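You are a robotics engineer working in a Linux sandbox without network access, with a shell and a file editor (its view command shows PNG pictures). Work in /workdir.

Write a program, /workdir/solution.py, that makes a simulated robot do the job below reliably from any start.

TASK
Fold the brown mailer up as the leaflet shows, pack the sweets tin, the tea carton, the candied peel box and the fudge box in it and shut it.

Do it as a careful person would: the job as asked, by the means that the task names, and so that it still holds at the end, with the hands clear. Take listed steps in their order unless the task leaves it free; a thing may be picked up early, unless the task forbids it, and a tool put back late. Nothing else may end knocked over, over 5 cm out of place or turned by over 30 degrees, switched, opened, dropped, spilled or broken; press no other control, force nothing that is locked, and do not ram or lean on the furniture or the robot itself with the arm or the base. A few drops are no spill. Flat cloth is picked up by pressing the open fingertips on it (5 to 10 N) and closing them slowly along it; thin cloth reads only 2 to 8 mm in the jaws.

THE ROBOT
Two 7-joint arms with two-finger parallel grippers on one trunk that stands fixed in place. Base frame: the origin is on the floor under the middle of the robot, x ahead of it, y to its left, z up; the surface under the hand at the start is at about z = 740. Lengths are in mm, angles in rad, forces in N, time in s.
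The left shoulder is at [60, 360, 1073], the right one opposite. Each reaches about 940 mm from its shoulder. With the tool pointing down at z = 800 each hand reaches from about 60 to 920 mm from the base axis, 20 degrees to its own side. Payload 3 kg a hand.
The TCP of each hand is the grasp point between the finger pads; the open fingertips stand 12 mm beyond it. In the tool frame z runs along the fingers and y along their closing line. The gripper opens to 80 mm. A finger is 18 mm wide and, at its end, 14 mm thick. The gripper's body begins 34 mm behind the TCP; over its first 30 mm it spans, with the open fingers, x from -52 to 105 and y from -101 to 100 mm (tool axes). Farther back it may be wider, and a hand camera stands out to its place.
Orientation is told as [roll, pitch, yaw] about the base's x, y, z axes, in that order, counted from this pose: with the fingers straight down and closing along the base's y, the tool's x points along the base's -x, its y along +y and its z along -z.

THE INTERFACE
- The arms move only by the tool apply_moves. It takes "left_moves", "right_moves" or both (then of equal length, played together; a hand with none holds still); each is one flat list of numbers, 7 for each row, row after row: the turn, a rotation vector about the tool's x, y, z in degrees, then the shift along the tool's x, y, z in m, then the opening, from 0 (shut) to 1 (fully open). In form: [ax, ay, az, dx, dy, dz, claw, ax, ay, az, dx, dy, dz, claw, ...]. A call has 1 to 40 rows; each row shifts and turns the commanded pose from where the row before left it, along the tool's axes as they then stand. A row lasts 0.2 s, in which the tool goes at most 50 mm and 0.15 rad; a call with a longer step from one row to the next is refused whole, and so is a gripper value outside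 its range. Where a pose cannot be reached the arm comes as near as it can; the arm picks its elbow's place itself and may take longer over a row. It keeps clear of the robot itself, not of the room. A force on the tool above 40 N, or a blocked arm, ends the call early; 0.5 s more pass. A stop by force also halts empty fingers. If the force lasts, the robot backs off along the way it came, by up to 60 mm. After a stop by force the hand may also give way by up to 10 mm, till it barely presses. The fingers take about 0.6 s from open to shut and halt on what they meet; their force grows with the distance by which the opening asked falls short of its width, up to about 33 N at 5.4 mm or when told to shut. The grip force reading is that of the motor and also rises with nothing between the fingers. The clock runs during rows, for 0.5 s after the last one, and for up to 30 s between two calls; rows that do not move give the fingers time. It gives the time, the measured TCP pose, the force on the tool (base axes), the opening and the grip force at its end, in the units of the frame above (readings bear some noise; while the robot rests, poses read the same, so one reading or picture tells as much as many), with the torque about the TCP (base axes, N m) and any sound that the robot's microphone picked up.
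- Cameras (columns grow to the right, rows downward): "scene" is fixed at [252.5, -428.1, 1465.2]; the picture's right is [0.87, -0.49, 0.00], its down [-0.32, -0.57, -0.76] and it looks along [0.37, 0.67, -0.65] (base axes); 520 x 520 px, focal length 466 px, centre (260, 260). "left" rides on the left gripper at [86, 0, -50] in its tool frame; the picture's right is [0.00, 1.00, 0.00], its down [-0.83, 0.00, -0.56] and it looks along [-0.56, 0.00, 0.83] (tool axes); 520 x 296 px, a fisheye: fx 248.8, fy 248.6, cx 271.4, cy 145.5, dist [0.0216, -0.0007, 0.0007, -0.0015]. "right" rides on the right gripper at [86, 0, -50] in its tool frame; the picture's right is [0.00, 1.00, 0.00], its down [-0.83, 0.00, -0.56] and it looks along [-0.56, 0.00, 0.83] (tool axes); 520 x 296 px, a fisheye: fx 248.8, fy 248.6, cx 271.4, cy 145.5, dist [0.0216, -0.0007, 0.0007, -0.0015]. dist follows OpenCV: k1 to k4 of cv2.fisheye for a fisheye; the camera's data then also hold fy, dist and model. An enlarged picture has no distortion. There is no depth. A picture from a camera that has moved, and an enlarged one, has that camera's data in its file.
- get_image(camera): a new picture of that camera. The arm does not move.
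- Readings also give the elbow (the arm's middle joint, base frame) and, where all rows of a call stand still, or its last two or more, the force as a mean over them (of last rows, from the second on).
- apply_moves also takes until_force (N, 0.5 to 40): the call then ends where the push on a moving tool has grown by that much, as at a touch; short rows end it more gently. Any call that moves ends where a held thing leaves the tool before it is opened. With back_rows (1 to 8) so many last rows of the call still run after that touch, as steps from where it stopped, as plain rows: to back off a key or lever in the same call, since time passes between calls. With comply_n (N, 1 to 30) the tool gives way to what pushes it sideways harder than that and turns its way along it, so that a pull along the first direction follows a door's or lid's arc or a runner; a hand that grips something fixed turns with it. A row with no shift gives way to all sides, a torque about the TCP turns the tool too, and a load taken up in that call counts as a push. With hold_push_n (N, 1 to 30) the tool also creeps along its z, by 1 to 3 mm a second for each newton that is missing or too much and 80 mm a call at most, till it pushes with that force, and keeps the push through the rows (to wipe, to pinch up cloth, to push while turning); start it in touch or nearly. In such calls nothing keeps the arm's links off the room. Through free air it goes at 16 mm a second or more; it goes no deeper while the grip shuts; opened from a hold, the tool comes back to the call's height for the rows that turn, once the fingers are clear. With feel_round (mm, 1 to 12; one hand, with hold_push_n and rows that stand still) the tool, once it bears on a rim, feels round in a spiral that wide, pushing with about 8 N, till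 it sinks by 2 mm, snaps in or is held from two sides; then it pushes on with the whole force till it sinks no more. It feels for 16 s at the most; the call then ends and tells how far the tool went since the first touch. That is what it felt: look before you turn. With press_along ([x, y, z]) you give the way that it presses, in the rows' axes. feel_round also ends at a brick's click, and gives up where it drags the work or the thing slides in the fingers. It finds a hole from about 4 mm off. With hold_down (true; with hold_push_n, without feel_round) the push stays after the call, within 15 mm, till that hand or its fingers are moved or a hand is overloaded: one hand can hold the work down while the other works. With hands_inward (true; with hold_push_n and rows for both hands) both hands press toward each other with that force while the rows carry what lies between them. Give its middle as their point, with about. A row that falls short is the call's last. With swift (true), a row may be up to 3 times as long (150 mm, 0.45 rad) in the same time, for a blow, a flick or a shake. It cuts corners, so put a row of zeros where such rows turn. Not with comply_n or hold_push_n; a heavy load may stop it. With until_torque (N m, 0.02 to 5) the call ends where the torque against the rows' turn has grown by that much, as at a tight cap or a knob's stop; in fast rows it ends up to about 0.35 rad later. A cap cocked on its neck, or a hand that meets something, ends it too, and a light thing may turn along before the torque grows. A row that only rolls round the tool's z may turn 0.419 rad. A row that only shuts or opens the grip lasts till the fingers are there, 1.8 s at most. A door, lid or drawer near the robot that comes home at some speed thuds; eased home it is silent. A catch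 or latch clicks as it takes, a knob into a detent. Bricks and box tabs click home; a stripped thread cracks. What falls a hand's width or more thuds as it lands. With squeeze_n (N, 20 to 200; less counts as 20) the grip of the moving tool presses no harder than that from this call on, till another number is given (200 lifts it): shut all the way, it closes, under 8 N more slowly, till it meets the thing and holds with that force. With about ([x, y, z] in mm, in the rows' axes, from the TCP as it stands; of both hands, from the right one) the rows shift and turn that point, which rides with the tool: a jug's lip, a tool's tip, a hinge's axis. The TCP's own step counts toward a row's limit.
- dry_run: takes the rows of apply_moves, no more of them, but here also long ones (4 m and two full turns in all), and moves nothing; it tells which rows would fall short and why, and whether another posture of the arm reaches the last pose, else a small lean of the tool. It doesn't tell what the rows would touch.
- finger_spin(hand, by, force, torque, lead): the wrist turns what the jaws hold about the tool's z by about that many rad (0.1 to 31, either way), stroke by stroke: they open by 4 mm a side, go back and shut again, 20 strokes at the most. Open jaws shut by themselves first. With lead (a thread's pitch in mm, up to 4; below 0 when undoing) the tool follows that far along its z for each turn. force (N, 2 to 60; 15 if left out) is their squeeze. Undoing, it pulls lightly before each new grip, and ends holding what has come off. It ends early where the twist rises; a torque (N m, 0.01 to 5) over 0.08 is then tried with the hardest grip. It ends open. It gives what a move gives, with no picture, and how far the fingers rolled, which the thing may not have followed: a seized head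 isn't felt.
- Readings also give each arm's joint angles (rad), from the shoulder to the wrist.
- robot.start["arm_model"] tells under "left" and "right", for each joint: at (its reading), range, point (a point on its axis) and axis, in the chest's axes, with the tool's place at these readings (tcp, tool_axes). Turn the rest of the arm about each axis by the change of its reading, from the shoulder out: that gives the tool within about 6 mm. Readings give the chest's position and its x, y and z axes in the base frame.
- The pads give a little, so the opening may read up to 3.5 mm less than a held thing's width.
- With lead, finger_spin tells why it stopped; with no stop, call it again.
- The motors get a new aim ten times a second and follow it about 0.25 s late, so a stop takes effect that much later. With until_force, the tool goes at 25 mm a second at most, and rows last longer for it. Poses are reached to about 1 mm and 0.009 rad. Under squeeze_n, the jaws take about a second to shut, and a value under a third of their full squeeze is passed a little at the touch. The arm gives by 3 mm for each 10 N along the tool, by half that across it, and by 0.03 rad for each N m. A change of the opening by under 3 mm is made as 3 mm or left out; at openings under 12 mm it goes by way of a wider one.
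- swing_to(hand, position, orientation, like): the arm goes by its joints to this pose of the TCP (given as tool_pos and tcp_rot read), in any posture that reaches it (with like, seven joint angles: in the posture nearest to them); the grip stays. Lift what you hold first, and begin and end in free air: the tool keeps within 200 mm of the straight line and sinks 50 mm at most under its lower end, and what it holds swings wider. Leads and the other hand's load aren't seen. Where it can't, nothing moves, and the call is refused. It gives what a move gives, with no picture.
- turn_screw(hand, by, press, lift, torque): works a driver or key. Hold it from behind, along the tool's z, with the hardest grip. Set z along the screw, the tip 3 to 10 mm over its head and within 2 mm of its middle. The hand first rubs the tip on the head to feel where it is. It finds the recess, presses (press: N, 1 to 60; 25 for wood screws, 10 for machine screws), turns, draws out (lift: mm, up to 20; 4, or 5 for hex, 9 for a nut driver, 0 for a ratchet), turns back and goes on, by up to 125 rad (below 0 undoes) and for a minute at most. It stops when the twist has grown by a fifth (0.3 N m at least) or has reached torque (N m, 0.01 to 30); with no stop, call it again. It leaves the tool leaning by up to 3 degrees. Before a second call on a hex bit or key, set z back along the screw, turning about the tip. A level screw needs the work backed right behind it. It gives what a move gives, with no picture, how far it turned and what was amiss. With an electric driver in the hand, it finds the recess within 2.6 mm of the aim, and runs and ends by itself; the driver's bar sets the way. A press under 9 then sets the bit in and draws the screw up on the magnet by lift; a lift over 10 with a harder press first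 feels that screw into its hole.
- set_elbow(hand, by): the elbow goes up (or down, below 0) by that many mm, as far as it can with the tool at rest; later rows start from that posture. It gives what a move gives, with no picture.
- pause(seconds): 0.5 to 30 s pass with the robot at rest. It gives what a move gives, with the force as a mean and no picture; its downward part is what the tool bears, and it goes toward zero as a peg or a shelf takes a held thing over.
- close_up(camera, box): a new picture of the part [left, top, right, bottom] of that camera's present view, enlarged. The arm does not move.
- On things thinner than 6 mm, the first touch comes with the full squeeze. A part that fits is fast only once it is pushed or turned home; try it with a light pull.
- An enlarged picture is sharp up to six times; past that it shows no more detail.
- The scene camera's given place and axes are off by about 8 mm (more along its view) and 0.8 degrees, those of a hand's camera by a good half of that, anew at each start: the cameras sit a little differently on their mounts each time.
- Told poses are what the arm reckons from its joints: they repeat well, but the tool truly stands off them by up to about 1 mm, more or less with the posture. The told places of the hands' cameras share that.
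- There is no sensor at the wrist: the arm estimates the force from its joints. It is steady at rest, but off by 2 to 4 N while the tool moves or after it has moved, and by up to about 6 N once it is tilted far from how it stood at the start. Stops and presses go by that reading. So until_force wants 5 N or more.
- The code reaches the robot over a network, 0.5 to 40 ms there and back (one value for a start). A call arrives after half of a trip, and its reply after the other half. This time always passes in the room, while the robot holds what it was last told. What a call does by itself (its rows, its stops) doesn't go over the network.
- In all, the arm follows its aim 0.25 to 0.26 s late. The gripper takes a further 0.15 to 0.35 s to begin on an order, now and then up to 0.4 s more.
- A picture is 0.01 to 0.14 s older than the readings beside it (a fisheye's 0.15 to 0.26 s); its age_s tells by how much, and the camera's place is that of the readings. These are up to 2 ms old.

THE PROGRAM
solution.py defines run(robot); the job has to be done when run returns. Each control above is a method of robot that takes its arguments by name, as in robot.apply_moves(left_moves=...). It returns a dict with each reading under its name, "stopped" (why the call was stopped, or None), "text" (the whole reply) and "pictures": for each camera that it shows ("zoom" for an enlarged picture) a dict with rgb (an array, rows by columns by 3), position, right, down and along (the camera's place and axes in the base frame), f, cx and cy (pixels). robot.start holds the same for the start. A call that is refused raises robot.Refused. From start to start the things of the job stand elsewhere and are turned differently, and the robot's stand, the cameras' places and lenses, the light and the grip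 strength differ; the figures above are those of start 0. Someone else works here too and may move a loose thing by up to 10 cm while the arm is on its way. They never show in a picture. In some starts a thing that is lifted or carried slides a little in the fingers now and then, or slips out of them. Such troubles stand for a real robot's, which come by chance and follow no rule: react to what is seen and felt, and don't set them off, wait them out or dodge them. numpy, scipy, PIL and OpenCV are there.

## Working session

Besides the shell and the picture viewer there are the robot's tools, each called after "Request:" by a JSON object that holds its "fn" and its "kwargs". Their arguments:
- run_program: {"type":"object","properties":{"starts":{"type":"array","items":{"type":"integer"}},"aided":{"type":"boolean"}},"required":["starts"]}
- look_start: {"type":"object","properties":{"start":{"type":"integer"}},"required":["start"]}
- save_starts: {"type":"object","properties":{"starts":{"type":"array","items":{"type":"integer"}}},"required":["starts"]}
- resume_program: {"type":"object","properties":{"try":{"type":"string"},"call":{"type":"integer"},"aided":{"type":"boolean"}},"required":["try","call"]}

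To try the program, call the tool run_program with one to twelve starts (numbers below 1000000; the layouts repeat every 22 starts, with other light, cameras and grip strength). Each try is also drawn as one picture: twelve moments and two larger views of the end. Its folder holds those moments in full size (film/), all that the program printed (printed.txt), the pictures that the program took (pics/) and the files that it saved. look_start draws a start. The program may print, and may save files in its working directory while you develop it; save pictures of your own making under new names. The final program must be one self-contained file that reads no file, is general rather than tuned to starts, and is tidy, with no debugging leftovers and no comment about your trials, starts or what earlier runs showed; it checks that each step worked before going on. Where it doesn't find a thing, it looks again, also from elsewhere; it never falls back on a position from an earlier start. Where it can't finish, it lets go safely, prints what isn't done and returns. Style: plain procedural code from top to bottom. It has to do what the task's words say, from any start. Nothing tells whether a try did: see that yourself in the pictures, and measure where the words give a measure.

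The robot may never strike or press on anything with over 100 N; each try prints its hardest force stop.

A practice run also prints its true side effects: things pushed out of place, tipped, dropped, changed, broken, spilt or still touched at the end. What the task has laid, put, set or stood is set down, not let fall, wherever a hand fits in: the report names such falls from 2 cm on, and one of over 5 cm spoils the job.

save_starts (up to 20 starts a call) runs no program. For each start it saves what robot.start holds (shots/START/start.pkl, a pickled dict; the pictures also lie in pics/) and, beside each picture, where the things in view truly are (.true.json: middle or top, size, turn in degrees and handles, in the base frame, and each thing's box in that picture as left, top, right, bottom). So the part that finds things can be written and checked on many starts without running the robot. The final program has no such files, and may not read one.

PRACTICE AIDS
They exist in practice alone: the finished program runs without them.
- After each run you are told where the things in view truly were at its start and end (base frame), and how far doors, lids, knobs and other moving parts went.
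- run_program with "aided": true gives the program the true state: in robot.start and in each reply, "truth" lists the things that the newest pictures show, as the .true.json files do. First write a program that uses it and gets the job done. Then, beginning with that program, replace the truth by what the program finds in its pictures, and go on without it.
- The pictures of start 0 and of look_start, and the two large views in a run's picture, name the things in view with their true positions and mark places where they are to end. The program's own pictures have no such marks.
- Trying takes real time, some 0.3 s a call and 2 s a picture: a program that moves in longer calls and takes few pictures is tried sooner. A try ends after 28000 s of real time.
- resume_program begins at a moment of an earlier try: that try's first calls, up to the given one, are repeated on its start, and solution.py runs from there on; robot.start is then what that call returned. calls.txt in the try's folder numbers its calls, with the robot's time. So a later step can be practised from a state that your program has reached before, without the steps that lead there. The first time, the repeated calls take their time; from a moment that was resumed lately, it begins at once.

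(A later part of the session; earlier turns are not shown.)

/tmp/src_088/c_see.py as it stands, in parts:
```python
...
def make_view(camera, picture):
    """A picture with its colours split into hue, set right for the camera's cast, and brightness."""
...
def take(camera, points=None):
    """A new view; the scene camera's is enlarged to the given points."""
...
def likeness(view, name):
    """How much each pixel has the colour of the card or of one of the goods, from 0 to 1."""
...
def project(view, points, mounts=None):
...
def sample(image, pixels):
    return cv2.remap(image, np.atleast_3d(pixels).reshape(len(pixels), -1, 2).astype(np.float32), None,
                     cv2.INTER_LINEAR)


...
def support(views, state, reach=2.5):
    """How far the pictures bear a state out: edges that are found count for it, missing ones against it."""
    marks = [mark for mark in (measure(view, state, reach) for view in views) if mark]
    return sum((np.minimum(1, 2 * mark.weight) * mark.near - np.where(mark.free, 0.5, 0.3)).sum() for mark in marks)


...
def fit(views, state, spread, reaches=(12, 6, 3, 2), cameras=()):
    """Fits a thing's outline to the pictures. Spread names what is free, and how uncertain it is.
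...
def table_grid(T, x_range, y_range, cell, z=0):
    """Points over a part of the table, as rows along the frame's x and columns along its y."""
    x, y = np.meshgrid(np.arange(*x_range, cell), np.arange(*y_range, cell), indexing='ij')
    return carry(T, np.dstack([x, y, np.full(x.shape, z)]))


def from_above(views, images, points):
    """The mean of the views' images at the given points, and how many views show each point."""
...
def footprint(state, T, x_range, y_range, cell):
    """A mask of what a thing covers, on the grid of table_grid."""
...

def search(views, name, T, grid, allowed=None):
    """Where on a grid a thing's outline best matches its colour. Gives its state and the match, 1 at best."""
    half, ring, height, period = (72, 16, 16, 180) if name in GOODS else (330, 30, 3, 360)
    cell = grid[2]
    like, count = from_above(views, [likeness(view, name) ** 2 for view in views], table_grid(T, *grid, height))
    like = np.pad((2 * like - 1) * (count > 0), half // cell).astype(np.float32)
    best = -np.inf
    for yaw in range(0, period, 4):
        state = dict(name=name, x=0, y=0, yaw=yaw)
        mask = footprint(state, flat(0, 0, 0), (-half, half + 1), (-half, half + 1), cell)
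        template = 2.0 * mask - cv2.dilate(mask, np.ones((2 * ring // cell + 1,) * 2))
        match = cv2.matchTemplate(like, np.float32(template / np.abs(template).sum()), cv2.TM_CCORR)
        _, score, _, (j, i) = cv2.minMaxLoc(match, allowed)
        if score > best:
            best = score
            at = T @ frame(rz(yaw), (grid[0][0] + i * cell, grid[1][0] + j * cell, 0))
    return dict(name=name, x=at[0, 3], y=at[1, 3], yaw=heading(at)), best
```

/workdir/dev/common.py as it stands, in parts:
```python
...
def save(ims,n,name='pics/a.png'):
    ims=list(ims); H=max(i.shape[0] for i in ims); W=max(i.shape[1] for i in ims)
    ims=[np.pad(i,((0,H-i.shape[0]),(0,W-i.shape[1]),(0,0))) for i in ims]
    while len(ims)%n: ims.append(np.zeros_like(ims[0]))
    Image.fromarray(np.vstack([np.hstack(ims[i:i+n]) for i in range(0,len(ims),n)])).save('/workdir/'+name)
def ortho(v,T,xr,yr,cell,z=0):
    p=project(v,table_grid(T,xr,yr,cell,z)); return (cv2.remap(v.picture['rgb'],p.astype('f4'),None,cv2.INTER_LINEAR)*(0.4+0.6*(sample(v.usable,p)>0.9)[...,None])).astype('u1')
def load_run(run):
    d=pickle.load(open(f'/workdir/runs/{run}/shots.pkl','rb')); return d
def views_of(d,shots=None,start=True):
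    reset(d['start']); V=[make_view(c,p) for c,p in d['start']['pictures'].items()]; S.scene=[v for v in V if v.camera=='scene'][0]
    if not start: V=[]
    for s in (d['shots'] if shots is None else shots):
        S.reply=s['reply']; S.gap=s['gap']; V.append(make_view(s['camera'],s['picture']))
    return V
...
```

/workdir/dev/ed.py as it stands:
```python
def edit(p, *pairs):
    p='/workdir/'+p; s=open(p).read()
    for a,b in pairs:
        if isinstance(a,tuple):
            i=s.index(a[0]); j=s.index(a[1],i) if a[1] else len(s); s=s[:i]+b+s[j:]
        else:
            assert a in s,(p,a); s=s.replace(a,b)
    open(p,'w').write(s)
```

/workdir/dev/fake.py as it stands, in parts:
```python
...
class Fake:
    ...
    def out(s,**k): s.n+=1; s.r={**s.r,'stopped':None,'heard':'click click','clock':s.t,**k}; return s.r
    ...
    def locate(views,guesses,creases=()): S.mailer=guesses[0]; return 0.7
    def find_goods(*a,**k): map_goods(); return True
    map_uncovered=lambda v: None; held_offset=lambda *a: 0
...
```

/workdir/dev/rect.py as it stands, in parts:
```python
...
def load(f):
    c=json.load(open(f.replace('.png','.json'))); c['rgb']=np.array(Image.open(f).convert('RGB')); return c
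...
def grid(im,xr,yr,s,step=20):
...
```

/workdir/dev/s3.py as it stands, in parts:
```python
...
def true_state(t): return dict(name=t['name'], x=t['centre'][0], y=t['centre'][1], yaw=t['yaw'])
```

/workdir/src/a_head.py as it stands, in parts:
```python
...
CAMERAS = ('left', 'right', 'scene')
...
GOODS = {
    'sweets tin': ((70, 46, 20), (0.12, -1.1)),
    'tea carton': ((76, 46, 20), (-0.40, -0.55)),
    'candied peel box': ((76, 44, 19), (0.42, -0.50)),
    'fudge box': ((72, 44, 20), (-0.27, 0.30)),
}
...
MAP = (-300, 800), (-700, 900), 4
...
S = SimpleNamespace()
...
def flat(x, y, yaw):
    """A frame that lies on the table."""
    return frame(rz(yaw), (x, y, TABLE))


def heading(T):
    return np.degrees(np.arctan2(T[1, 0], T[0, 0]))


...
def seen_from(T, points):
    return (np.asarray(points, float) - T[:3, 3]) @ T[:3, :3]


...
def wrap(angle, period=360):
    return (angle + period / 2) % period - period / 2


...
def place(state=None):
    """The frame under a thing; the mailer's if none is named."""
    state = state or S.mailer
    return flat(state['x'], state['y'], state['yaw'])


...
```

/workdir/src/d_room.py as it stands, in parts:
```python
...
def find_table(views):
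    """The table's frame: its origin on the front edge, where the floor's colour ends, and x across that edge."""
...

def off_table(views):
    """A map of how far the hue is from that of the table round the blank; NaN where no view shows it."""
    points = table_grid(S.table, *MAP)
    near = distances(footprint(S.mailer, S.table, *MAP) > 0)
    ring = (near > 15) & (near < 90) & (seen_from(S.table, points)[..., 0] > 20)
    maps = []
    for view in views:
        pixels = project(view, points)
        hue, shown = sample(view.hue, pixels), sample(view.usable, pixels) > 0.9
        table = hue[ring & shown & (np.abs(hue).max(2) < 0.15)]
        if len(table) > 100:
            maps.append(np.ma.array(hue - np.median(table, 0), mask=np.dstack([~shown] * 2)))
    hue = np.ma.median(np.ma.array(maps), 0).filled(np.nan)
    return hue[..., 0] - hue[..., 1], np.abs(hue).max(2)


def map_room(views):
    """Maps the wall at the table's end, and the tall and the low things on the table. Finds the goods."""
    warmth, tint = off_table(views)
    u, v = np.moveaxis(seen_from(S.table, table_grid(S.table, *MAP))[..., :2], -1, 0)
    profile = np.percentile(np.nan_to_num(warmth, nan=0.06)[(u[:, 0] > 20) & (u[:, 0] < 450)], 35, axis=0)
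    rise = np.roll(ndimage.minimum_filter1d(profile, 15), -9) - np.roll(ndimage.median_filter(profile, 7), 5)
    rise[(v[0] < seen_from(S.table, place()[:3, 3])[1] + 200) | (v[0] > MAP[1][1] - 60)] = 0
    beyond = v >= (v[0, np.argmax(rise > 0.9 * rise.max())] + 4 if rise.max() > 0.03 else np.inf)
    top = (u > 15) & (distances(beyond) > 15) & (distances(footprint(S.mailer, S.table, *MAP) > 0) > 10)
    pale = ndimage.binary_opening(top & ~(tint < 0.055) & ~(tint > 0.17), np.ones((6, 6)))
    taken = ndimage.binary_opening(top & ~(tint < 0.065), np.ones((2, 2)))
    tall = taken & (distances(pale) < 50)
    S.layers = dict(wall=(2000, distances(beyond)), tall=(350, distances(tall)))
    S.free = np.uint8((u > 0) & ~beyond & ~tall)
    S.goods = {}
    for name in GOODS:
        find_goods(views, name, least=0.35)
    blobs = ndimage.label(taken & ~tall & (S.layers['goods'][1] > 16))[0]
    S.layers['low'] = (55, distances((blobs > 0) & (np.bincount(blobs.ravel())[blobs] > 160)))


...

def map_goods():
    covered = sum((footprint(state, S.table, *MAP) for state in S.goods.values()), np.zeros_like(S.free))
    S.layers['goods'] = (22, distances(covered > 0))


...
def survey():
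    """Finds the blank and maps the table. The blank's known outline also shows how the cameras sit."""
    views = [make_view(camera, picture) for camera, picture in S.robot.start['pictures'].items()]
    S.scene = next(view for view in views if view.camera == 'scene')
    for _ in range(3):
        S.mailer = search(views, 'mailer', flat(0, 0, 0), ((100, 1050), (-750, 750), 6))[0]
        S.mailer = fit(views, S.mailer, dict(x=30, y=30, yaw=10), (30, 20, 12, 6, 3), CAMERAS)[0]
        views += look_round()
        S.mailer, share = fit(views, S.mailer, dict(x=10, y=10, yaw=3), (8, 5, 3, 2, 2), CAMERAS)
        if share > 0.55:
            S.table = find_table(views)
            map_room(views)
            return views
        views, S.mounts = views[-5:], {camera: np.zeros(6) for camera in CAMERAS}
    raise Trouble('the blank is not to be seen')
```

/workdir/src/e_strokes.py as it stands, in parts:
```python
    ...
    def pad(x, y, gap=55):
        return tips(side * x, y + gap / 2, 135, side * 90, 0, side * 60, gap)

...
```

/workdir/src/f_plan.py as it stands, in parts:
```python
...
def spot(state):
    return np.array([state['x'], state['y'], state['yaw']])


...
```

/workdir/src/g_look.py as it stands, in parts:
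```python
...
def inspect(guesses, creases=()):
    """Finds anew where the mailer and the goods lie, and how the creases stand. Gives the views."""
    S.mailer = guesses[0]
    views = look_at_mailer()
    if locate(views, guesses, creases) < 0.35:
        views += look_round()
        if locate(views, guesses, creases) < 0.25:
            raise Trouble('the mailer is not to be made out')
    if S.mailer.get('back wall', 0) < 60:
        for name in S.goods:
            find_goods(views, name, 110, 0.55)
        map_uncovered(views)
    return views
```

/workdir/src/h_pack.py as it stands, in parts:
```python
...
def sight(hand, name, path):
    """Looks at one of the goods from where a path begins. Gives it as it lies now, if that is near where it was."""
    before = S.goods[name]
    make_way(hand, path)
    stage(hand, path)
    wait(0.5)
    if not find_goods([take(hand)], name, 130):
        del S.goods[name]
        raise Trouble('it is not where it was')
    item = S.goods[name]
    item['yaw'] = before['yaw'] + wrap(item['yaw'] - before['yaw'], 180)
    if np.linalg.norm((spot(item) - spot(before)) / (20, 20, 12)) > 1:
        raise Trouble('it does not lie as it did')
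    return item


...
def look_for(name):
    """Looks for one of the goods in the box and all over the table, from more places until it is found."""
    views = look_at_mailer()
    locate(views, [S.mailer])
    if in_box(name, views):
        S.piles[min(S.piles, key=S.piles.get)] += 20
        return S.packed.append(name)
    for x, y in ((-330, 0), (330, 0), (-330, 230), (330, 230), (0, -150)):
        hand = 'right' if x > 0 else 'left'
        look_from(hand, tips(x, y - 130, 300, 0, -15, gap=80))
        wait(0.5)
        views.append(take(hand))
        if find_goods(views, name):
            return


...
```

View /workdir/pics/a.png

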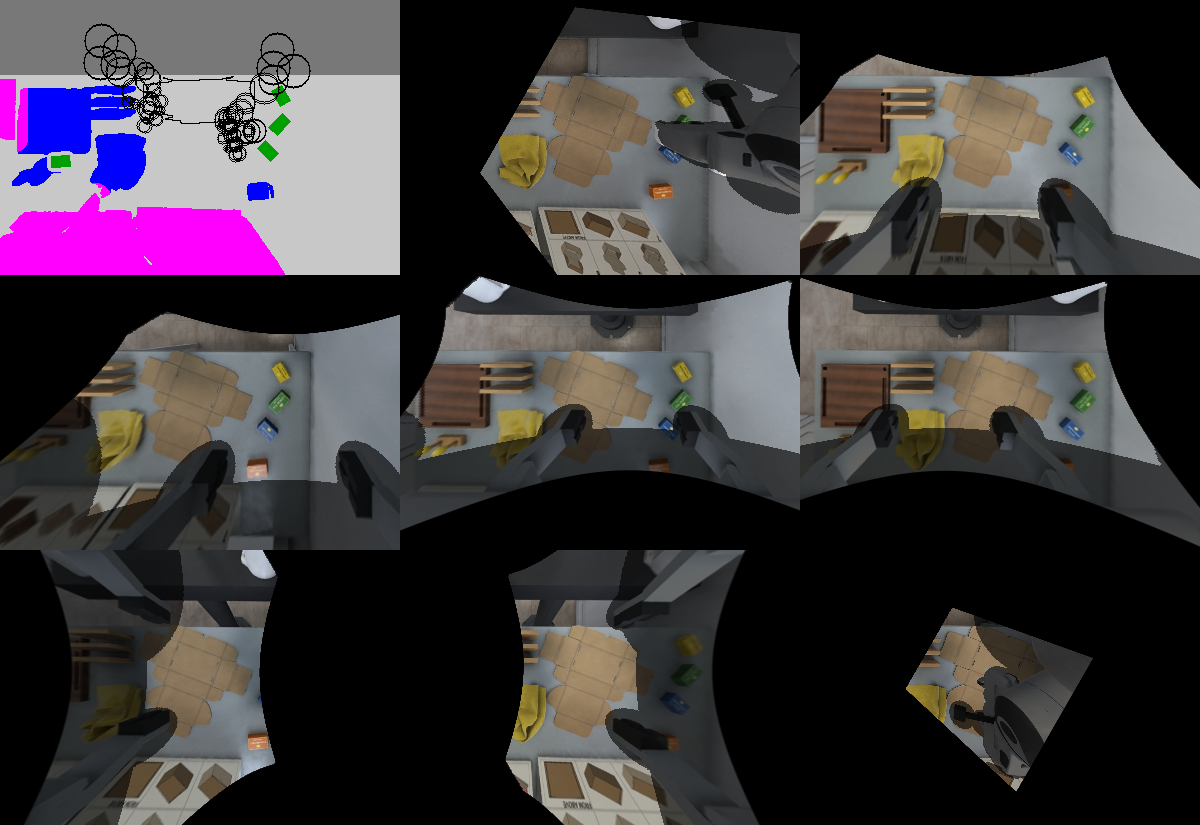

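```bash
cd /workdir && ls -d runs/*/shots.pkl | cut -d/ -f2 | tr '\n' ' '; ls shots | tr '\n' ' '; du -sh runs; df -h /workdir | tail -1
```

```text
072_start1 072_start11 072_start12 072_start13 072_start16 072_start2 072_start3 072_start7 073_start1 073_start11 073_start13 073_start7 074_start2 075_start1 075_start11 075_start2 075_start3 076_start3 077_start3 078_start3 079_start3 080_start3 081_start3 082_start3 083_start3 084_start3 085_start1 085_start12 085_start4 085_start7 086_start7 087_start7 088_start12 088_start13 088_start16 088_start7 089_start13 089_start14 089_start16 089_start19 090_start13 090_start16 090_start19 091_start0 091_start13 091_start3 091_start6 0 1 10 11 12 13 14 15 16 17 18 19 2 3 4 5 6 7 8 9 3.2G	runs
/dev/vda        252G  4.6G   77G   6% /
```

```bash
cd /workdir && cat > dev/sv.py <<'EOF'
"""Saved surveys: SURVEYS[start] -> run name; get(start) gives views with fitted mailer, mounts and table (cached)."""
exec(open('/workdir/dev/common.py').read())
SURVEYS={}
for f in sorted(glob.glob('/workdir/runs/*/shots.pkl')):
    r=f.split('/')[-2]; n=int(r[:3]); i=int(r.split('start')[1])
    if (n in (72,85) or n>=88) and os.path.exists(f'/workdir/runs/{r}/log.txt'): SURVEYS.setdefault(i,r)
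def get(i):
    c=f'/tmp/sv_{i}.pkl'
    if os.path.exists(c): d=pickle.load(open(c,'rb'))
    else:
        d=load_run(SURVEYS[i]); d=dict(start=d['start'],shots=d['shots'][:5],truth=d['truth'])
    V=views_of(d)
    if 'fit' not in d:
        S.mailer=search(V[:3],'mailer',flat(0,0,0),((100,1050),(-750,750),6))[0]
        S.mailer=fit(V[:3], S.mailer, dict(x=30, y=30, yaw=10), (30, 20, 12, 6, 3), CAMERAS)[0]
        S.mailer,q=fit(V,S.mailer,dict(x=10,y=10,yaw=3),(8,5,3,2,2),CAMERAS)
        d['fit']=(S.mailer,S.mounts,find_table(V),q); pickle.dump(d,open(c,'wb'))
    S.mailer,S.mounts,S.table,S.q=d['fit']; S.d=d
    return V
def picture():
    im=np.full((*S.free.shape,3),200,np.uint8); im[:75]=120
    for k,c in (('wall',(255,0,0)),('tall',(255,0,255)),('low',(0,0,255)),('goods',(0,160,0))): im[S.layers[k][1]==0]=c
    m=footprint(S.mailer,S.table,*MAP); im[(m>0)&(cv2.erode(m,np.ones((3,3)))==0)]=0
    return im
def mosaic(V):
    pts=table_grid(S.table,*MAP); L=[]
    for v in V:
        p=project(v,pts); L.append(np.ma.array(sample(v.picture['rgb'],p).astype('f4'),mask=np.dstack([~(sample(v.usable,p)>0.9)]*3)))
    return np.ma.median(np.ma.array(L),0).filled(0).astype('u1')
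EOF
cat > dev/w1.py <<'EOF'
exec(open('/workdir/dev/sv.py').read())
ims=[]
for i in sorted(SURVEYS):
    V=get(i); map_room(V); m=mosaic(V).copy(); w=np.argmax(S.layers['wall'][1][100]==0)
    if w: m[50:70,w:]=(255,0,0)
    cv2.putText(m,str(i),(5,70),0,0.6,(255,255,255),2); ims.append(m[45:230]); print(i,SURVEYS[i],round(S.q,2),S.table[:2,3],heading(S.table),'wall v',-700+4*w)
save(ims,3)
EOF
time python3 dev/w1.py
```

```text
0 091_start0 0.84 [322.5   2.8] 0.5 wall v -700
1 072_start1 0.81 [322.5   0. ] 0.0 wall v 556
2 072_start2 0.82 [424.5   0. ] 0.0 wall v 604
3 072_start3 0.84 [325.5   2.8] 0.5 wall v 700
4 085_start4 0.81 [421.5   3.7] 0.5 wall v 596
6 091_start6 0.8 [277.5   2.4] 0.5 wall v 600
7 072_start7 0.82 [424.5   0. ] 0.0 wall v 548
11 072_start11 0.77 [271.5   0. ] 0.0 wall v 552
12 072_start12 0.84 [ 334.9 -329.1] -44.5 wall v 596
13 072_start13 0.7 [226.5   0. ] 0.0 wall v 600
16 072_start16 0.76 [ 339.2 -333.3] -44.5 wall v 648
19 090_start19 0.74 [373.5   0. ] 0.0 wall v 604
real	0m23.932s
user	0m23.386s
sys	0m0.803s
```

View /workdir/pics/a.png

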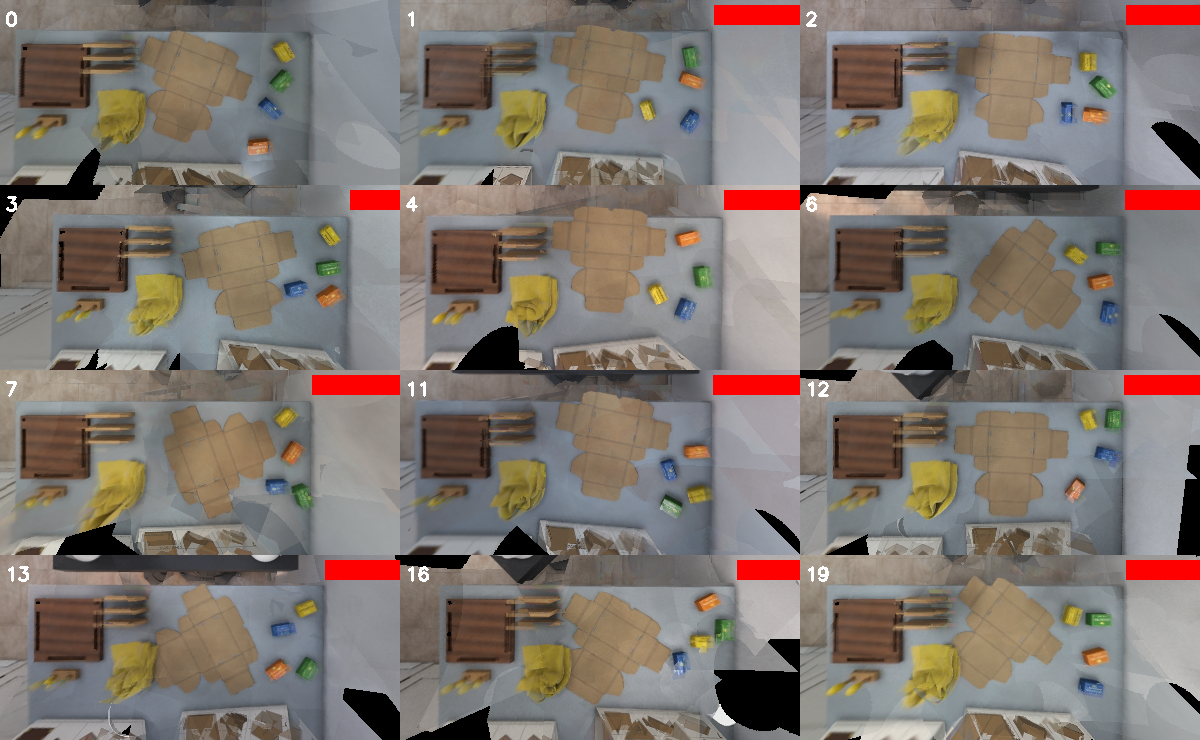

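```bash
cd /workdir && cat > dev/w2.py <<'EOF'
exec(open('/workdir/dev/sv.py').read())
def steps(views,pick):
    pts=table_grid(S.table,(20,450),*MAP[1:]); L=[]
    for view in views:
        p=project(view,pts); im=np.where(sample(view.usable,p)>0.9,sample(pick(view),p),np.nan)
        L.append(np.roll(im,-2,1)-np.roll(im,2,1))
    return np.ma.median(np.ma.masked_invalid(np.vstack(L)),0).filled(0)
v=np.arange(*MAP[1],4)
for i in sorted(SURVEYS):
    V=get(i); out=[]
    for pick in (lambda w:w.light, lambda w:w.hue[...,0]-w.hue[...,1], lambda w:w.light+3*(w.hue[...,0]-w.hue[...,1])):
        s=steps(V,pick); s[(v<seen_from(S.table,place()[:3,3])[1]+200)|(v>880)]=0; j=np.argmax(s); t=s.copy(); t[abs(v-v[j])<30]=0
        out.append(f'{v[j]} {s[j]:.3f} next {t.max():.3f}@{v[t.argmax()]}')
    print(i,' | '.join(out))
EOF
time python3 dev/w2.py
```

```text
0 548 0.283 next 0.016@432 | 412 0.027 next 0.016@536 | 548 0.290 next 0.081@416
1 552 0.305 next 0.063@492 | 548 0.056 next 0.004@436 | 552 0.466 next 0.023@492
2 604 0.188 next 0.050@496 | 596 0.053 next 0.007@404 | 600 0.304 next 0.028@504
3 700 0.248 next 0.022@628 | 688 0.052 next 0.012@580 | 696 0.385 next 0.022@592
4 596 0.208 next 0.021@360 | 584 0.059 next 0.006@472 | 592 0.347 next 0.030@624
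6 600 0.241 next 0.020@540 | 592 0.056 next 0.004@624 | 600 0.353 next 0.019@632
7 548 0.265 next 0.019@580 | 544 0.059 next 0.009@428 | 548 0.380 next 0.026@580
11 552 0.348 next 0.046@376 | 544 0.058 next 0.004@428 | 552 0.493 next 0.018@584
12 596 0.308 next 0.026@628 | 592 0.049 next 0.010@520 | 596 0.414 next 0.032@628
13 600 0.317 next 0.013@636 | 596 0.064 next 0.006@644 | 596 0.458 next 0.029@628
16 648 0.197 next 0.026@580 | 640 0.049 next 0.005@476 | 644 0.302 next 0.025@676
19 600 0.212 next 0.017@516 | 592 0.058 next 0.003@624 | 596 0.333 next 0.027@628
real	0m2.568s
user	0m2.673s
sys	0m0.076s
```

```bash
cd /workdir && python3 - <<'EOF'
import sys
sys.path.insert(0,'dev')
from ed import edit
edit('src/d_room.py',
 ("def off_table(views):", '''def find_wall(views):
    """How far along the table its end meets the wall, which shows as a straight step to a lighter and warmer grey."""
    points, steps = table_grid(S.table, (20, 450), *MAP[1:]), []
    for view in views:
        pixels = project(view, points)
        shade = sample(view.light + 2 * (view.hue[..., 0] - view.hue[..., 1]), pixels)
        shade[sample(view.usable, pixels) < 0.9] = np.nan
        steps.append(shade[:, 4:] - shade[:, :-4])
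    along = np.arange(*MAP[1], MAP[2])[2:-2]
    step = np.ma.median(np.ma.masked_invalid(np.vstack(steps)), 0).filled(0)
    return along[np.argmax(step * (along > seen_from(S.table, place()[:3, 3])[1] + 200))]


def off_table(views):'''),
 (("    hue = np.ma.median(np.ma.array(maps), 0)", "    top = (u > 15)"), '''    return np.abs(np.ma.median(np.ma.array(maps), 0).filled(np.nan)).max(2)


def map_room(views):
    """Maps the wall at the table's end, and the tall and the low things on the table. Finds the goods."""
    u, v = np.moveaxis(seen_from(S.table, table_grid(S.table, *MAP))[..., :2], -1, 0)
    tint, beyond = off_table(views), v >= find_wall(views)
'''))
EOF
cat > dev/w3.py <<'EOF'
exec(open('/workdir/dev/sv.py').read())
def truth0(i):
    d=load_run(SURVEYS[i]); T={t['name']:t for t in d['start'].get('truth',[])}
    for s in d['shots'][:5]:
        for t in s['truth'] or []: T[t['name']]=t
    return T
for i in (list(map(int,sys.argv[1:])) or sorted(SURVEYS)):
    V=get(i); map_room(V); T=truth0(i); out=[]
    for n in GOODS:
        if n not in T: out.append(f'{n[:3]} ?'); continue
        t=true_state(T,n); near=np.linalg.norm(table_grid(S.table,*MAP)-place(t)[:3,3],axis=2)<50
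        a=search(V,n,S.table,MAP,np.uint8(S.free*near))[1]; st,b=search(V,n,S.table,MAP,np.uint8(S.free*~near)); g=S.goods.get(n)
        out.append(f"{n[:3]} {a:.2f}/{b:.2f} "+(f"e{np.hypot(g['x']-t['x'],g['y']-t['y']):.0f},{wrap(g['yaw']-t['yaw'],180):.0f}" if g else 'none'))
    print(i,find_wall(V),' | '.join(out))
EOF
time python3 dev/w3.py
```

```text
0 548 swe 0.83/0.55 e1,0 | tea 0.75/0.33 e1,-0 | can 0.65/0.65 e798,-3 | fud 0.71/0.40 e1,-1
1 552 swe 0.80/0.51 e3,0 | tea 0.77/0.33 e4,1 | can 0.80/0.65 e3,-1 | fud 0.69/0.36 e4,-2
2 604 swe 0.79/0.50 e3,0 | tea 0.74/0.36 e2,-0 | can 0.78/0.65 e3,-0 | fud 0.63/0.32 e2,-1
3 696 swe 0.86/0.52 e0,0 | tea 0.77/0.32 e0,-0 | can 0.69/0.66 e1,-1 | fud 0.66/0.36 e1,-0
4 592 swe 0.68/0.52 e1,-1 | tea 0.63/0.31 e2,1 | can 0.79/0.65 e1,0 | fud 0.63/0.32 e1,-1
6 600 swe 0.82/0.48 e1,0 | tea 0.75/0.40 e2,1 | can 0.75/0.67 e2,-0 | fud 0.66/0.32 e4,1
7 548 swe 0.85/0.43 e4,-0 | tea 0.68/0.35 e4,1 | can 0.77/0.64 e4,-0 | fud 0.64/0.33 e3,2
11 552 swe 0.79/0.45 e2,-1 | tea 0.53/0.33 e2,0 | can 0.74/0.66 e2,-1 | fud 0.71/0.35 e2,0
12 596 swe 0.82/0.47 e2,1 | tea 0.69/0.30 e2,0 | can 0.71/0.66 e3,1 | fud 0.68/0.35 e2,-0
13 600 swe 0.86/0.47 e3,-0 | tea 0.73/0.33 e2,-0 | can 0.78/0.65 e3,-1 | fud 0.76/0.37 e2,-1
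16 644 swe 0.68/0.43 e1,-2 | tea 0.68/0.33 e2,1 | can 0.77/0.67 e1,0 | fud 0.55/0.34 e18,-86
19 600 swe 0.81/0.58 e2,-0 | tea 0.73/0.40 e1,-0 | can 0.69/0.64 e2,1 | fud 0.58/0.40 e1,-1
real	0m19.522s
user	0m20.201s
sys	0m0.594s
```

```bash
cd /workdir && cat > dev/w4.py <<'EOF'
exec(open('/workdir/dev/w3.py').read().split('for i in (list')[0])
ims=[]
for i in (0,3,19,16):
    V=get(i); map_room(V); T=truth0(i); n='candied peel box' if i!=16 else 'fudge box'; t=true_state(T,n)
    near=np.linalg.norm(table_grid(S.table,*MAP)-place(t)[:3,3],axis=2)<50
    st,b=search(V,n,S.table,MAP,np.uint8(S.free*~near))
    for s in (t,st)[:1+(i==0)]:
        row=[ortho(v,place(s),(-70,70),(-70,70),1,16) for v in V]
        pts=table_grid(place(s),(-30,30),(-16,16),2,18)
        hs=[(np.median(sample(v.hue,project(v,pts)).reshape(-1,2),0),np.median(sample(v.light,project(v,pts)))) for v in V if (sample(v.usable,project(v,pts))>0.9).mean()>0.8]
        f,q=fit(V,s,dict(x=8,y=8,yaw=10),(10,6,3,2))
        print(i,spot(s),' '.join(f'({h[0]:.2f},{h[1]:.2f};{l:.1f})' for h,l in hs),f'share {q:.2f} sup {support(V,f):.0f}'); ims+=row
save(ims,8)
EOF
time python3 dev/w4.py
```

```text
0 [775. 338. -84.] (0.45,-0.68;4.6) (0.26,-0.14;5.1) (0.39,-0.34;5.0) share 0.87 sup 60
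0 [ 670.5 -450.2   92.5] (0.26,-0.41;4.6) (0.27,-0.41;4.6) share 0.30 sup -2
3 [636. 611. 126.] (0.42,-0.54;4.8) (0.46,-0.70;4.7) share 0.89 sup 46
19 [650. 467. -75.] (0.43,-0.63;4.9) (0.32,-0.39;5.2) (0.42,-0.60;5.0) share 0.96 sup 63
16 [ 843. -251.  144.] (-0.35,0.34;4.8) (-0.11,0.16;5.3) (-0.32,0.32;4.7) (-0.10,0.15;5.3) share 0.87 sup 68
real	0m5.038s
user	0m5.129s
sys	0m0.211s
```

View /workdir/pics/a.png

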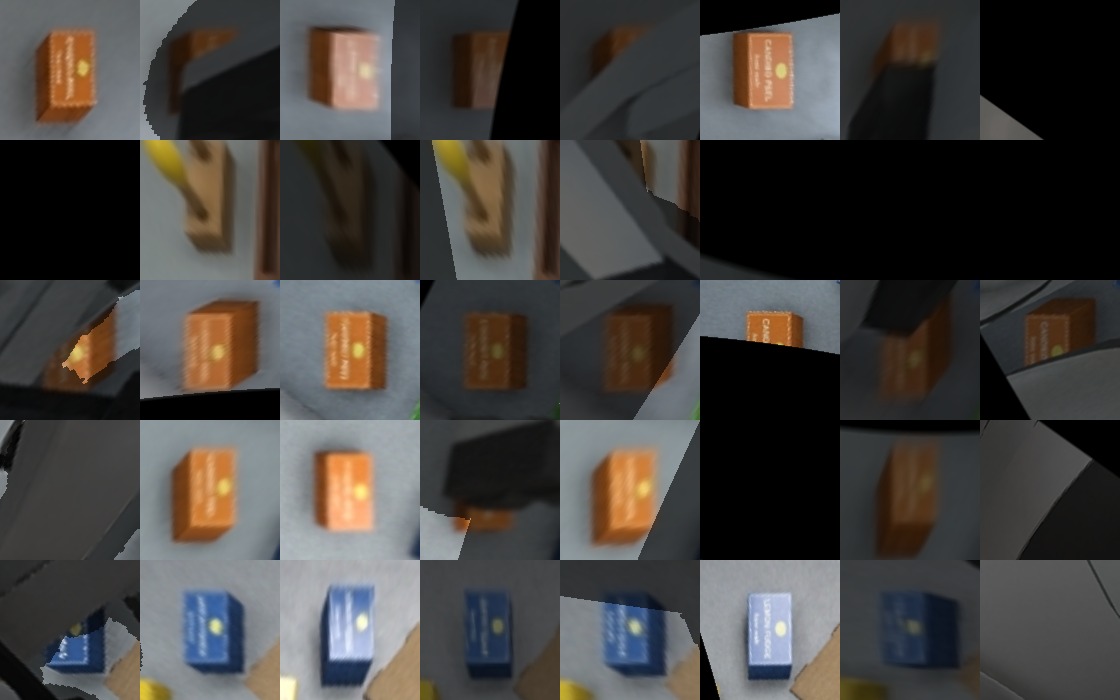

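```bash
cd /workdir && python3 - <<'EOF'
import sys
sys.path.insert(0,'dev')
from ed import edit
edit('src/c_see.py',
 (("def search(views", None), '''def search(views, name, T, grid, allowed=1):
    """The places on a grid where a thing's outline matches its colour, the best first: state and match, 1 at best."""
    half, ring, height, period = (72, 16, 16, 180) if name in GOODS else (330, 30, 3, 360)
    cell, points = grid[2], table_grid(T, *grid, height)
    like, count = from_above(views, [likeness(view, name) ** 2 for view in views], points)
    like = np.pad((2 * like - 1) * (count > 0), half // cell).astype(np.float32)
    matches = []
    for yaw in range(0, period, 4):
        mask = footprint(dict(name=name, x=0, y=0, yaw=yaw), flat(0, 0, 0), (-half, half + 1), (-half, half + 1), cell)
        template = 2.0 * mask - cv2.dilate(mask, np.ones((2 * ring // cell + 1,) * 2))
        matches.append(cv2.matchTemplate(like, np.float32(template / np.abs(template).sum()), cv2.TM_CCORR))
    match, yaws, found = np.max(matches, 0) * allowed, heading(T) + 4 * np.argmax(matches, 0), []
    for _ in range(3):
        best = np.unravel_index(match.argmax(), match.shape)
        found.append((dict(name=name, x=points[best][0], y=points[best][1], yaw=yaws[best]), match[best]))
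        match[np.linalg.norm(points - points[best], axis=2) < 50] = 0
    return found


'''))
edit('src/d_room.py',
 (("def find_goods(", "def map_goods"), '''def find_goods(views, name, radius=None):
    """Searches for one of the goods, if need be only round its last place. Tells whether the pictures show it."""
    allowed = S.free
    if radius:
        allowed = allowed * (np.linalg.norm(table_grid(S.table, *MAP) - place(S.goods[name])[:3, 3], axis=2) < radius)
    fits = [fit(views, {**state, 'yaw': state['yaw'] + turned}, dict(x=10, y=10, yaw=10), (14, 10, 6, 3, 2))
            for state, match in search(views, name, S.table, MAP, allowed) if match > 0.42 for turned in (0, 90)]
    found = [state for state, share in fits if share > 0.55]
    if found:
        S.goods[name] = max(found, key=lambda state: support(views, state))
    map_goods()
    return bool(found)


'''),
 ("find_goods(views, name, least=0.35)", "find_goods(views, name)"),
 ("(-750, 750), 6))[0]", "(-750, 750), 6))[0][0]"))
edit('src/g_look.py', ("find_goods(views, name, 110, 0.55)", "find_goods(views, name, 110)"))
EOF
sed -i 's/(-750,750),6))\[0\]/(-750,750),6))[0][0]/' dev/sv.py dev/p2.py dev/fake.py
cat > dev/w5.py <<'EOF'
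exec(open('/workdir/dev/sv.py').read())
# every group of pictures in whole runs: what find_goods makes of it, against the truth
import collections
_fit=fit; log=[]
def fit(*a,**k):
    r=_fit(*a,**k); log.append(r); return r
for run in sys.argv[1:]:
    d=load_run(run); V0=views_of(d,[]); groups=[]
    st=pickle.loads(d['states'][min(d['states'])])[1]
    for s in d['shots']:
        if groups and groups[-1][-1]['n']==s['n']-1: groups[-1].append(s)
        else: groups.append([s])
    for a,b in st.items(): setattr(S,a,b)
    C=collections.Counter(); shares=[]
    for g in groups[2:]:
        if not (len(g)==1 or (len(g)==3 and g[0]['mailer'].get('back wall',0)<60)): continue
        V=[]; T={}
        for s in g:
            S.reply=s['reply']; S.gap=s['gap']; S.mounts=s['mounts']; V.append(make_view(s['camera'],s['picture'])); T.update({t['name']:t for t in s['truth'] or []})
        for n in GOODS:
            if n not in g[0]['goods']: continue
            if len(g)==1 and np.linalg.norm(spot(g[0]['goods'][n])[:2]-g[0]['reply'][g[0]['camera']+'_tool_pos'][:2])>70: continue
            S.goods=dict(g[0]['goods']); log.clear(); ok=find_goods(V,n,130 if len(g)==1 else 110); kind='sight' if len(g)==1 else 'insp'
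            t=true_state(T,n) if n in T else g[0]['goods'][n]; f=S.goods[n]; e=np.hypot(f['x']-t['x'],f['y']-t['y']),abs(wrap(f['yaw']-t['yaw'],180))
            best=max([q for _,q in log],default=0); C[kind,ok,n in T]+=1
            if kind=='sight': shares.append(round(best,2))
            if e[0]>(3 if kind=='sight' else 10) or e[1]>5 or (kind=='sight' and not ok): print('  ',g[0]['n'],kind,n[:3],ok,n in T,f'{best:.2f} e {e[0]:.0f} {e[1]:.0f}')
    print(run,dict(C),shares)
EOF
cat > dev/w3.py <<'EOF'
exec(open('/workdir/dev/sv.py').read())
def truth0(i):
    d=load_run(SURVEYS[i]); T={t['name']:t for t in d['start'].get('truth',[])}
    for s in d['shots'][:5]:
        for t in s['truth'] or []: T[t['name']]=t
    return T
_fit=fit; log=[]
def fit(*a,**k):
    r=_fit(*a,**k); log.append(r); return r
for i in (list(map(int,sys.argv[1:])) or sorted(SURVEYS)):
    V=get(i); log.clear(); map_room(V); T=truth0(i); out=[]
    for n in GOODS:
        if n not in T: out.append(f'{n[:3]} ?'); continue
        t=true_state(T,n); g=S.goods.get(n); good=lambda s: np.hypot(s['x']-t['x'],s['y']-t['y'])<10
        a=max([q for s,q in log if s['name']==n and good(s)],default=0); b=max([q for s,q in log if s['name']==n and np.hypot(s['x']-t['x'],s['y']-t['y'])>40],default=0)
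        out.append(f"{n[:3]} {a:.2f}/{b:.2f} "+(f"e{np.hypot(g['x']-t['x'],g['y']-t['y']):.0f},{wrap(g['yaw']-t['yaw'],180):.0f}" if g else 'none'))
    print(i,find_wall(V),' | '.join(out))
EOF
(time python3 dev/w3.py) 2>&1 | grep -v '^$\|user\|sys' & python3 dev/w5.py 091_start13 091_start3 091_start6 088_start12 088_start7 085_start1 085_start4 > /tmp/w5.txt 2>&1; wait; cat /tmp/w5.txt
```

```text
0 548 swe 0.92/0.19 e1,0 | tea 0.96/0.00 e1,-0 | can 0.85/0.46 e3,1 | fud 0.93/0.00 e1,-1
1 552 swe 0.71/0.18 e3,0 | tea 0.91/0.00 e4,1 | can 0.85/0.57 e3,-1 | fud 0.78/0.00 e4,-2
2 604 swe 0.81/0.13 e3,0 | tea 0.97/0.00 e2,-0 | can 0.80/0.38 e3,-0 | fud 0.83/0.00 e2,-1
3 696 swe 0.97/0.11 e0,0 | tea 0.89/0.00 e0,-0 | can 0.88/0.29 e1,-1 | fud 0.91/0.00 e1,-0
4 592 swe 0.78/0.20 e1,-1 | tea 0.95/0.00 e2,1 | can 0.86/0.41 e1,0 | fud 0.95/0.00 e1,-1
6 600 swe 0.68/0.19 e1,0 | tea 0.87/0.00 e2,1 | can 0.93/0.36 e2,-0 | fud 0.92/0.00 e4,1
7 548 swe 0.79/0.26 e4,-0 | tea 0.97/0.00 e4,1 | can 0.97/0.38 e4,-0 | fud 0.81/0.00 e3,2
11 552 swe 0.89/0.18 e3,-1 | tea 0.95/0.00 e2,0 | can 0.94/0.37 e2,-1 | fud 0.77/0.00 e2,0
12 596 swe 0.89/0.21 e2,1 | tea 0.94/0.00 e2,0 | can 0.94/0.43 e3,1 | fud 0.81/0.00 e2,-0
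13 600 swe 0.86/0.16 e3,-0 | tea 0.99/0.00 e2,-0 | can 0.97/0.40 e3,-1 | fud 0.84/0.00 e2,-1
16 644 swe 0.82/0.17 e1,-2 | tea 0.96/0.00 e2,1 | can 0.94/0.34 e1,0 | fud 0.85/0.00 e2,2
19 600 swe 0.80/0.39 e2,-0 | tea 0.94/0.00 e1,-0 | can 0.96/0.41 e2,1 | fud 0.94/0.00 e1,-1
real	0m16.193s
091_start13 {('insp', True, True): 17, ('insp', False, True): 15, ('sight', True, True): 7} [np.float64(1.0), np.float64(1.0), np.float64(0.74), np.float64(1.0), np.float64(1.0), np.float64(1.0), np.float64(1.0)]
   79 insp swe False True 0.00 e 16 1
091_start3 {('insp', False, True): 4, ('insp', True, True): 8, ('sight', True, True): 4} [np.float64(1.0), np.float64(1.0), np.float64(0.57), np.float64(1.0)]
   32 insp can False True 0.00 e 68 15
   57 insp can False True 0.00 e 68 15
   79 insp can False True 0.00 e 68 15
   244 sight swe True True 0.97 e 4 1
   251 sight can False True 0.52 e 68 15
   278 sight fud True True 0.64 e 4 0
   306 sight tea True True 0.93 e 3 1
   306 sight can True True 0.71 e 6 0
   335 sight can True True 0.83 e 4 0
091_start6 {('insp', True, True): 3, ('insp', False, True): 9, ('sight', True, True): 8, ('sight', False, True): 1} [np.float64(0.97), np.float64(0.52), np.float64(0.76), np.float64(0.64), np.float64(0.68), np.float64(0.93), np.float64(0.71), np.float64(1.0), np.float64(0.83)]
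   371 sight can True True 1.00 e 4 0
   382 sight can True True 1.00 e 5 1
   415 sight tea True True 1.00 e 5 0
   483 sight fud True True 0.57 e 6 1
088_start12 {('insp', False, True): 8, ('insp', True, True): 12, ('sight', True, True): 7} [np.float64(0.67), np.float64(0.67), np.float64(1.0), np.float64(1.0), np.float64(1.0), np.float64(1.0), np.float64(0.57)]
   245 sight swe True True 0.72 e 4 1
   301 sight tea True True 1.00 e 5 0
088_start7 {('insp', True, True): 8, ('insp', False, True): 8, ('sight', True, True): 5} [np.float64(0.72), np.float64(1.0), np.float64(1.0), np.float64(1.0), np.float64(1.0)]
   223 sight swe True True 0.76 e 3 0
085_start1 {('insp', False, True): 12, ('sight', True, True): 5} [np.float64(0.76), np.float64(1.0), np.float64(1.0), np.float64(1.0), np.float64(1.0)]
   263 sight can True True 1.00 e 3 0
085_start4 {('insp', True, True): 2, ('insp', False, True): 2, ('sight', True, True): 5} [np.float64(1.0), np.float64(0.76), np.float64(0.95), np.float64(1.0), np.float64(1.0)]
```

```bash
cd /workdir && python3 - <<'EOF'
import sys
sys.path.insert(0,'dev')
from ed import edit
edit('src/d_room.py',
 ("def find_goods(views, name, radius=None):", "def find_goods(views, name, radius=None, least=0.6):"),
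 ("    allowed = S.free\n", "    allowed = S.free > footprint(S.mailer, S.table, *MAP)\n"),
 ("if share > 0.55]", "if share > least]"))
edit('src/h_pack.py', ("find_goods([take(hand)], name, 130)", "find_goods([take(hand)], name, 130, 0.4)"))
EOF
python3 dev/lg.py 091_start13 420 452; python3 dev/p8.py 091_start13 444; python3 dev/lg.py 091_start13 12 33
```

```text
420 apply 705.4 l 445.5 197.2 31.2 F[-0.  1.  3.] o51.6 | r 331.6 -28.4 240.7 F[-1.  1. -0.] o79.6  
421 apply 706.7 l 419.5 198.3 111.9 F[ 1.  2. -1.] o51.6 | r 331.7 -28.4 240.6 F[-1.  0. -1.] o79.6  
422 apply 708.1 l 481.6 313.4 103.3 F[0. 2. 0.] o51.6 | r 331.4 -28.5 240.7 F[-0.  2.  0.] o79.6  
423 swing 709.5 l 481.6 313.5 103.2 F[ 0.  2. -0.] o51.6 | r 331.7 -28.4 240.7 F[-0.  2.  0.] o79.6  
424 swing 712.9 l 442.9 450.4 111.6 F[1. 1. 2.] o51.6 | r 331.6 -28.4 240.6 F[-1.  3. -1.] o79.6  
425 apply 714.2 l 443.0 450.3 111.4 F[1. 1. 2.] o65.5 | r 331.6 -28.4 240.7 F[-1.  3. -1.] o79.6  
426 pause 715.3 l 443.0 450.3 111.4 F[1. 1. 2.] o65.5 | r 331.6 -28.4 240.7 F[-1.  3. -1.] o79.6  
428 apply 718.7 l 439.2 454.9 45.5 F[0. 2. 2.] o65.5 | r 331.5 -28.5 240.7 F[-1.  1.  1.] o79.6  
429 apply 720.3 l 442.9 449.9 21.2 F[1. 2. 2.] o65.5 | r 331.4 -28.6 240.8 F[-2.  0.  0.] o79.6  
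430 apply 722.3 l 442.7 449.9 21.3 F[1. 1. 1.] o43.6 | r 331.5 -28.5 240.7 F[-2.  0.  0.] o79.6  
431 apply 723.6 l 470.6 397.0 57.4 F[-1.  3.  0.] o19.6 | r 331.3 -28.4 240.8 F[-0.  1. -0.] o79.6 stopped in row 5 (left hand):  
432 apply 726.8 l 471.2 396.2 19.6 F[1. 2. 1.] o0.0 | r 331.3 -28.4 240.8 F[-1.  1. -1.] o79.6  
433 apply 728.1 l 471.0 396.2 19.5 F[1. 2. 1.] o6.0 | r 331.3 -28.4 240.8 F[-1.  1. -0.] o79.6  
434 apply 729.5 l 457.5 406.1 76.9 F[ 1.  2. -0.] o6.0 | r 331.4 -28.4 240.8 F[-0.  2.  1.] o79.6  
435 apply 730.8 l 457.4 406.1 76.8 F[ 1.  1. -0.] o6.0 | r 325.0 -54.4 294.3 F[ 0.  0. -1.] o79.6  
436 swing 732.1 l 457.4 406.2 76.9 F[1. 2. 1.] o6.0 | r 331.4 -28.7 240.4 F[-0. -1.  1.] o79.6  
437 swing 734.4 l 444.3 408.2 240.8 F[1. 2. 0.] o6.0 | r 331.1 -28.4 240.5 F[-1.  0.  1.] o79.6  
438 apply 736.1 l 444.3 407.9 240.9 F[ 2.  3. -0.] o80.0 | r 331.1 -28.5 240.5 F[-1.  0.  1.] o79.6  
439 pause 737.1 l 444.3 407.9 240.9 F[ 2.  3. -0.] o80.0 | r 331.1 -28.6 240.5 F[-1.  0.  1.] o79.6  
443 swing 740.8 l 455.0 509.3 465.9 F[  5. -26. -16.] o80.0 | r 331.5 -29.1 240.4 F[ 1.  1. -0.] o79.6  
444 apply 741.9 l 456.6 511.9 461.1 F[ 1. -4.  1.] o80.0 | r 331.2 -28.6 240.5 F[-0.  1.  1.] o79.6 stopped in row 3 (left hand):  
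445 pause 742.9 l 456.7 511.7 461.3 F[ 1. -3.  0.] o80.0 | r 331.2 -28.7 240.5 F[-0.  1.  1.] o79.6  
447 swing 749.9 l 456.6 511.7 461.2 F[ 1. -3.  0.] o80.0 | r 330.8 -29.9 240.6 F[-0.  0.  0.] o79.6  
448 swing 753.3 l 554.1 498.3 121.5 F[-1. -2.  1.] o80.0 | r 330.4 -29.8 240.8 F[0. 2. 0.] o79.6  
449 apply 755.0 l 554.1 498.3 121.5 F[-1. -2.  1.] o0.0 | r 330.4 -29.8 240.7 F[0. 2. 0.] o79.6  
450 pause 756.0 l 554.1 498.3 121.5 F[-1. -2.  1.] o0.0 | r 330.4 -29.8 240.7 F[0. 2. 0.] o79.6  
452 apply 759.5 l 554.5 513.1 57.9 F[-1.  0.  1.] o0.0 | r 330.4 -29.7 240.8 F[-0.  2. -0.] o79.6  
table [226.5   0.  740. ] 0.0
444 arms 351 (np.int64(0), np.int64(7)) []
   left wall 0 21 [ 505.4  570.  1261.8]
   left tall 230 0 [  43.1  376.  1289.6]
   right wall 230 0 [  -3.8 -326.1 1278.6]
   right tall 230 0 [  -3.8 -326.1 1278.6]
12 swing 17.5 l 606.6 258.1 96.3 F[-1.  2.  2.] o80.0 | r 461.4 -72.0 242.0 F[-1.  0. -0.] o80.0  
13 apply 19.2 l 606.7 258.1 96.4 F[-0.  2.  2.] o0.0 | r 461.4 -72.0 242.0 F[-1.  0. -0.] o80.0  
14 pause 20.2 l 606.7 258.1 96.4 F[-0.  2.  2.] o0.0 | r 461.4 -72.0 242.0 F[-1.  0. -0.] o80.0  
17 apply 21.6 l 606.1 258.6 22.2 F[-0.  2.  2.] o0.0 | r 461.3 -71.9 242.1 F[-0. -0. -1.] o80.0  
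18 apply 22.9 l 605.9 258.3 17.5 F[-1.  0. 16.] o0.0 | r 461.1 -72.1 242.2 F[-0. -0. -2.] o80.0  
19 swing 27.3 l 605.9 258.3 17.5 F[-1. -0. 16.] o0.0 | r 540.4 -139.0 96.6 F[-1. -0. -0.] o80.0  
20 apply 28.6 l 605.9 258.3 17.5 F[-1.  0. 16.] o0.0 | r 540.2 -139.0 95.5 F[-0. -0.  0.] o60.0  
21 apply 29.8 l 605.9 258.3 17.5 F[-2. -0. 17.] o0.0 | r 540.3 -139.3 21.5 F[-0. -0. -2.] o60.0  
22 apply 31.1 l 605.9 258.3 17.5 F[-1.  0. 16.] o0.0 | r 540.6 -139.0 13.6 F[-2. -0.  6.] o59.8  
23 apply 32.9 l 606.0 258.4 17.5 F[-0.  0. 16.] o0.0 | r 561.8 -181.4 13.3 F[-1.  2.  4.] o59.8  
24 apply 34.0 l 606.0 258.3 17.5 F[ 0.  0. 15.] o0.0 | r 561.1 -181.9 96.3 F[ 1. -1. -1.] o60.0  
25 apply 35.1 l 605.8 258.6 96.7 F[ 0.  1. -1.] o0.0 | r 561.7 -181.9 96.0 F[ 1. -1. -1.] o60.0  
26 swing 37.7 l 529.9 345.9 232.5 F[ 0.  0. -1.] o0.0 | r 561.6 -182.0 96.0 F[ 0. -2. -1.] o60.0  
27 apply 39.3 l 530.1 345.7 232.5 F[ 0. -0. -0.] o80.0 | r 561.6 -182.1 96.0 F[ 0. -2. -1.] o60.0  
28 swing 42.9 l 530.1 345.7 232.4 F[1. 0. 0.] o80.0 | r 389.8 -74.5 232.1 F[ 2. -0.  0.] o60.0  
29 apply 44.3 l 530.0 345.7 232.5 F[1. 0. 0.] o80.0 | r 389.8 -74.2 232.1 F[ 1. -0. -0.] o80.0  
30 pause 45.3 l 530.1 345.7 232.5 F[1. 0. 0.] o80.0 | r 389.8 -74.2 232.0 F[ 1. -0. -0.] o80.0  
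```

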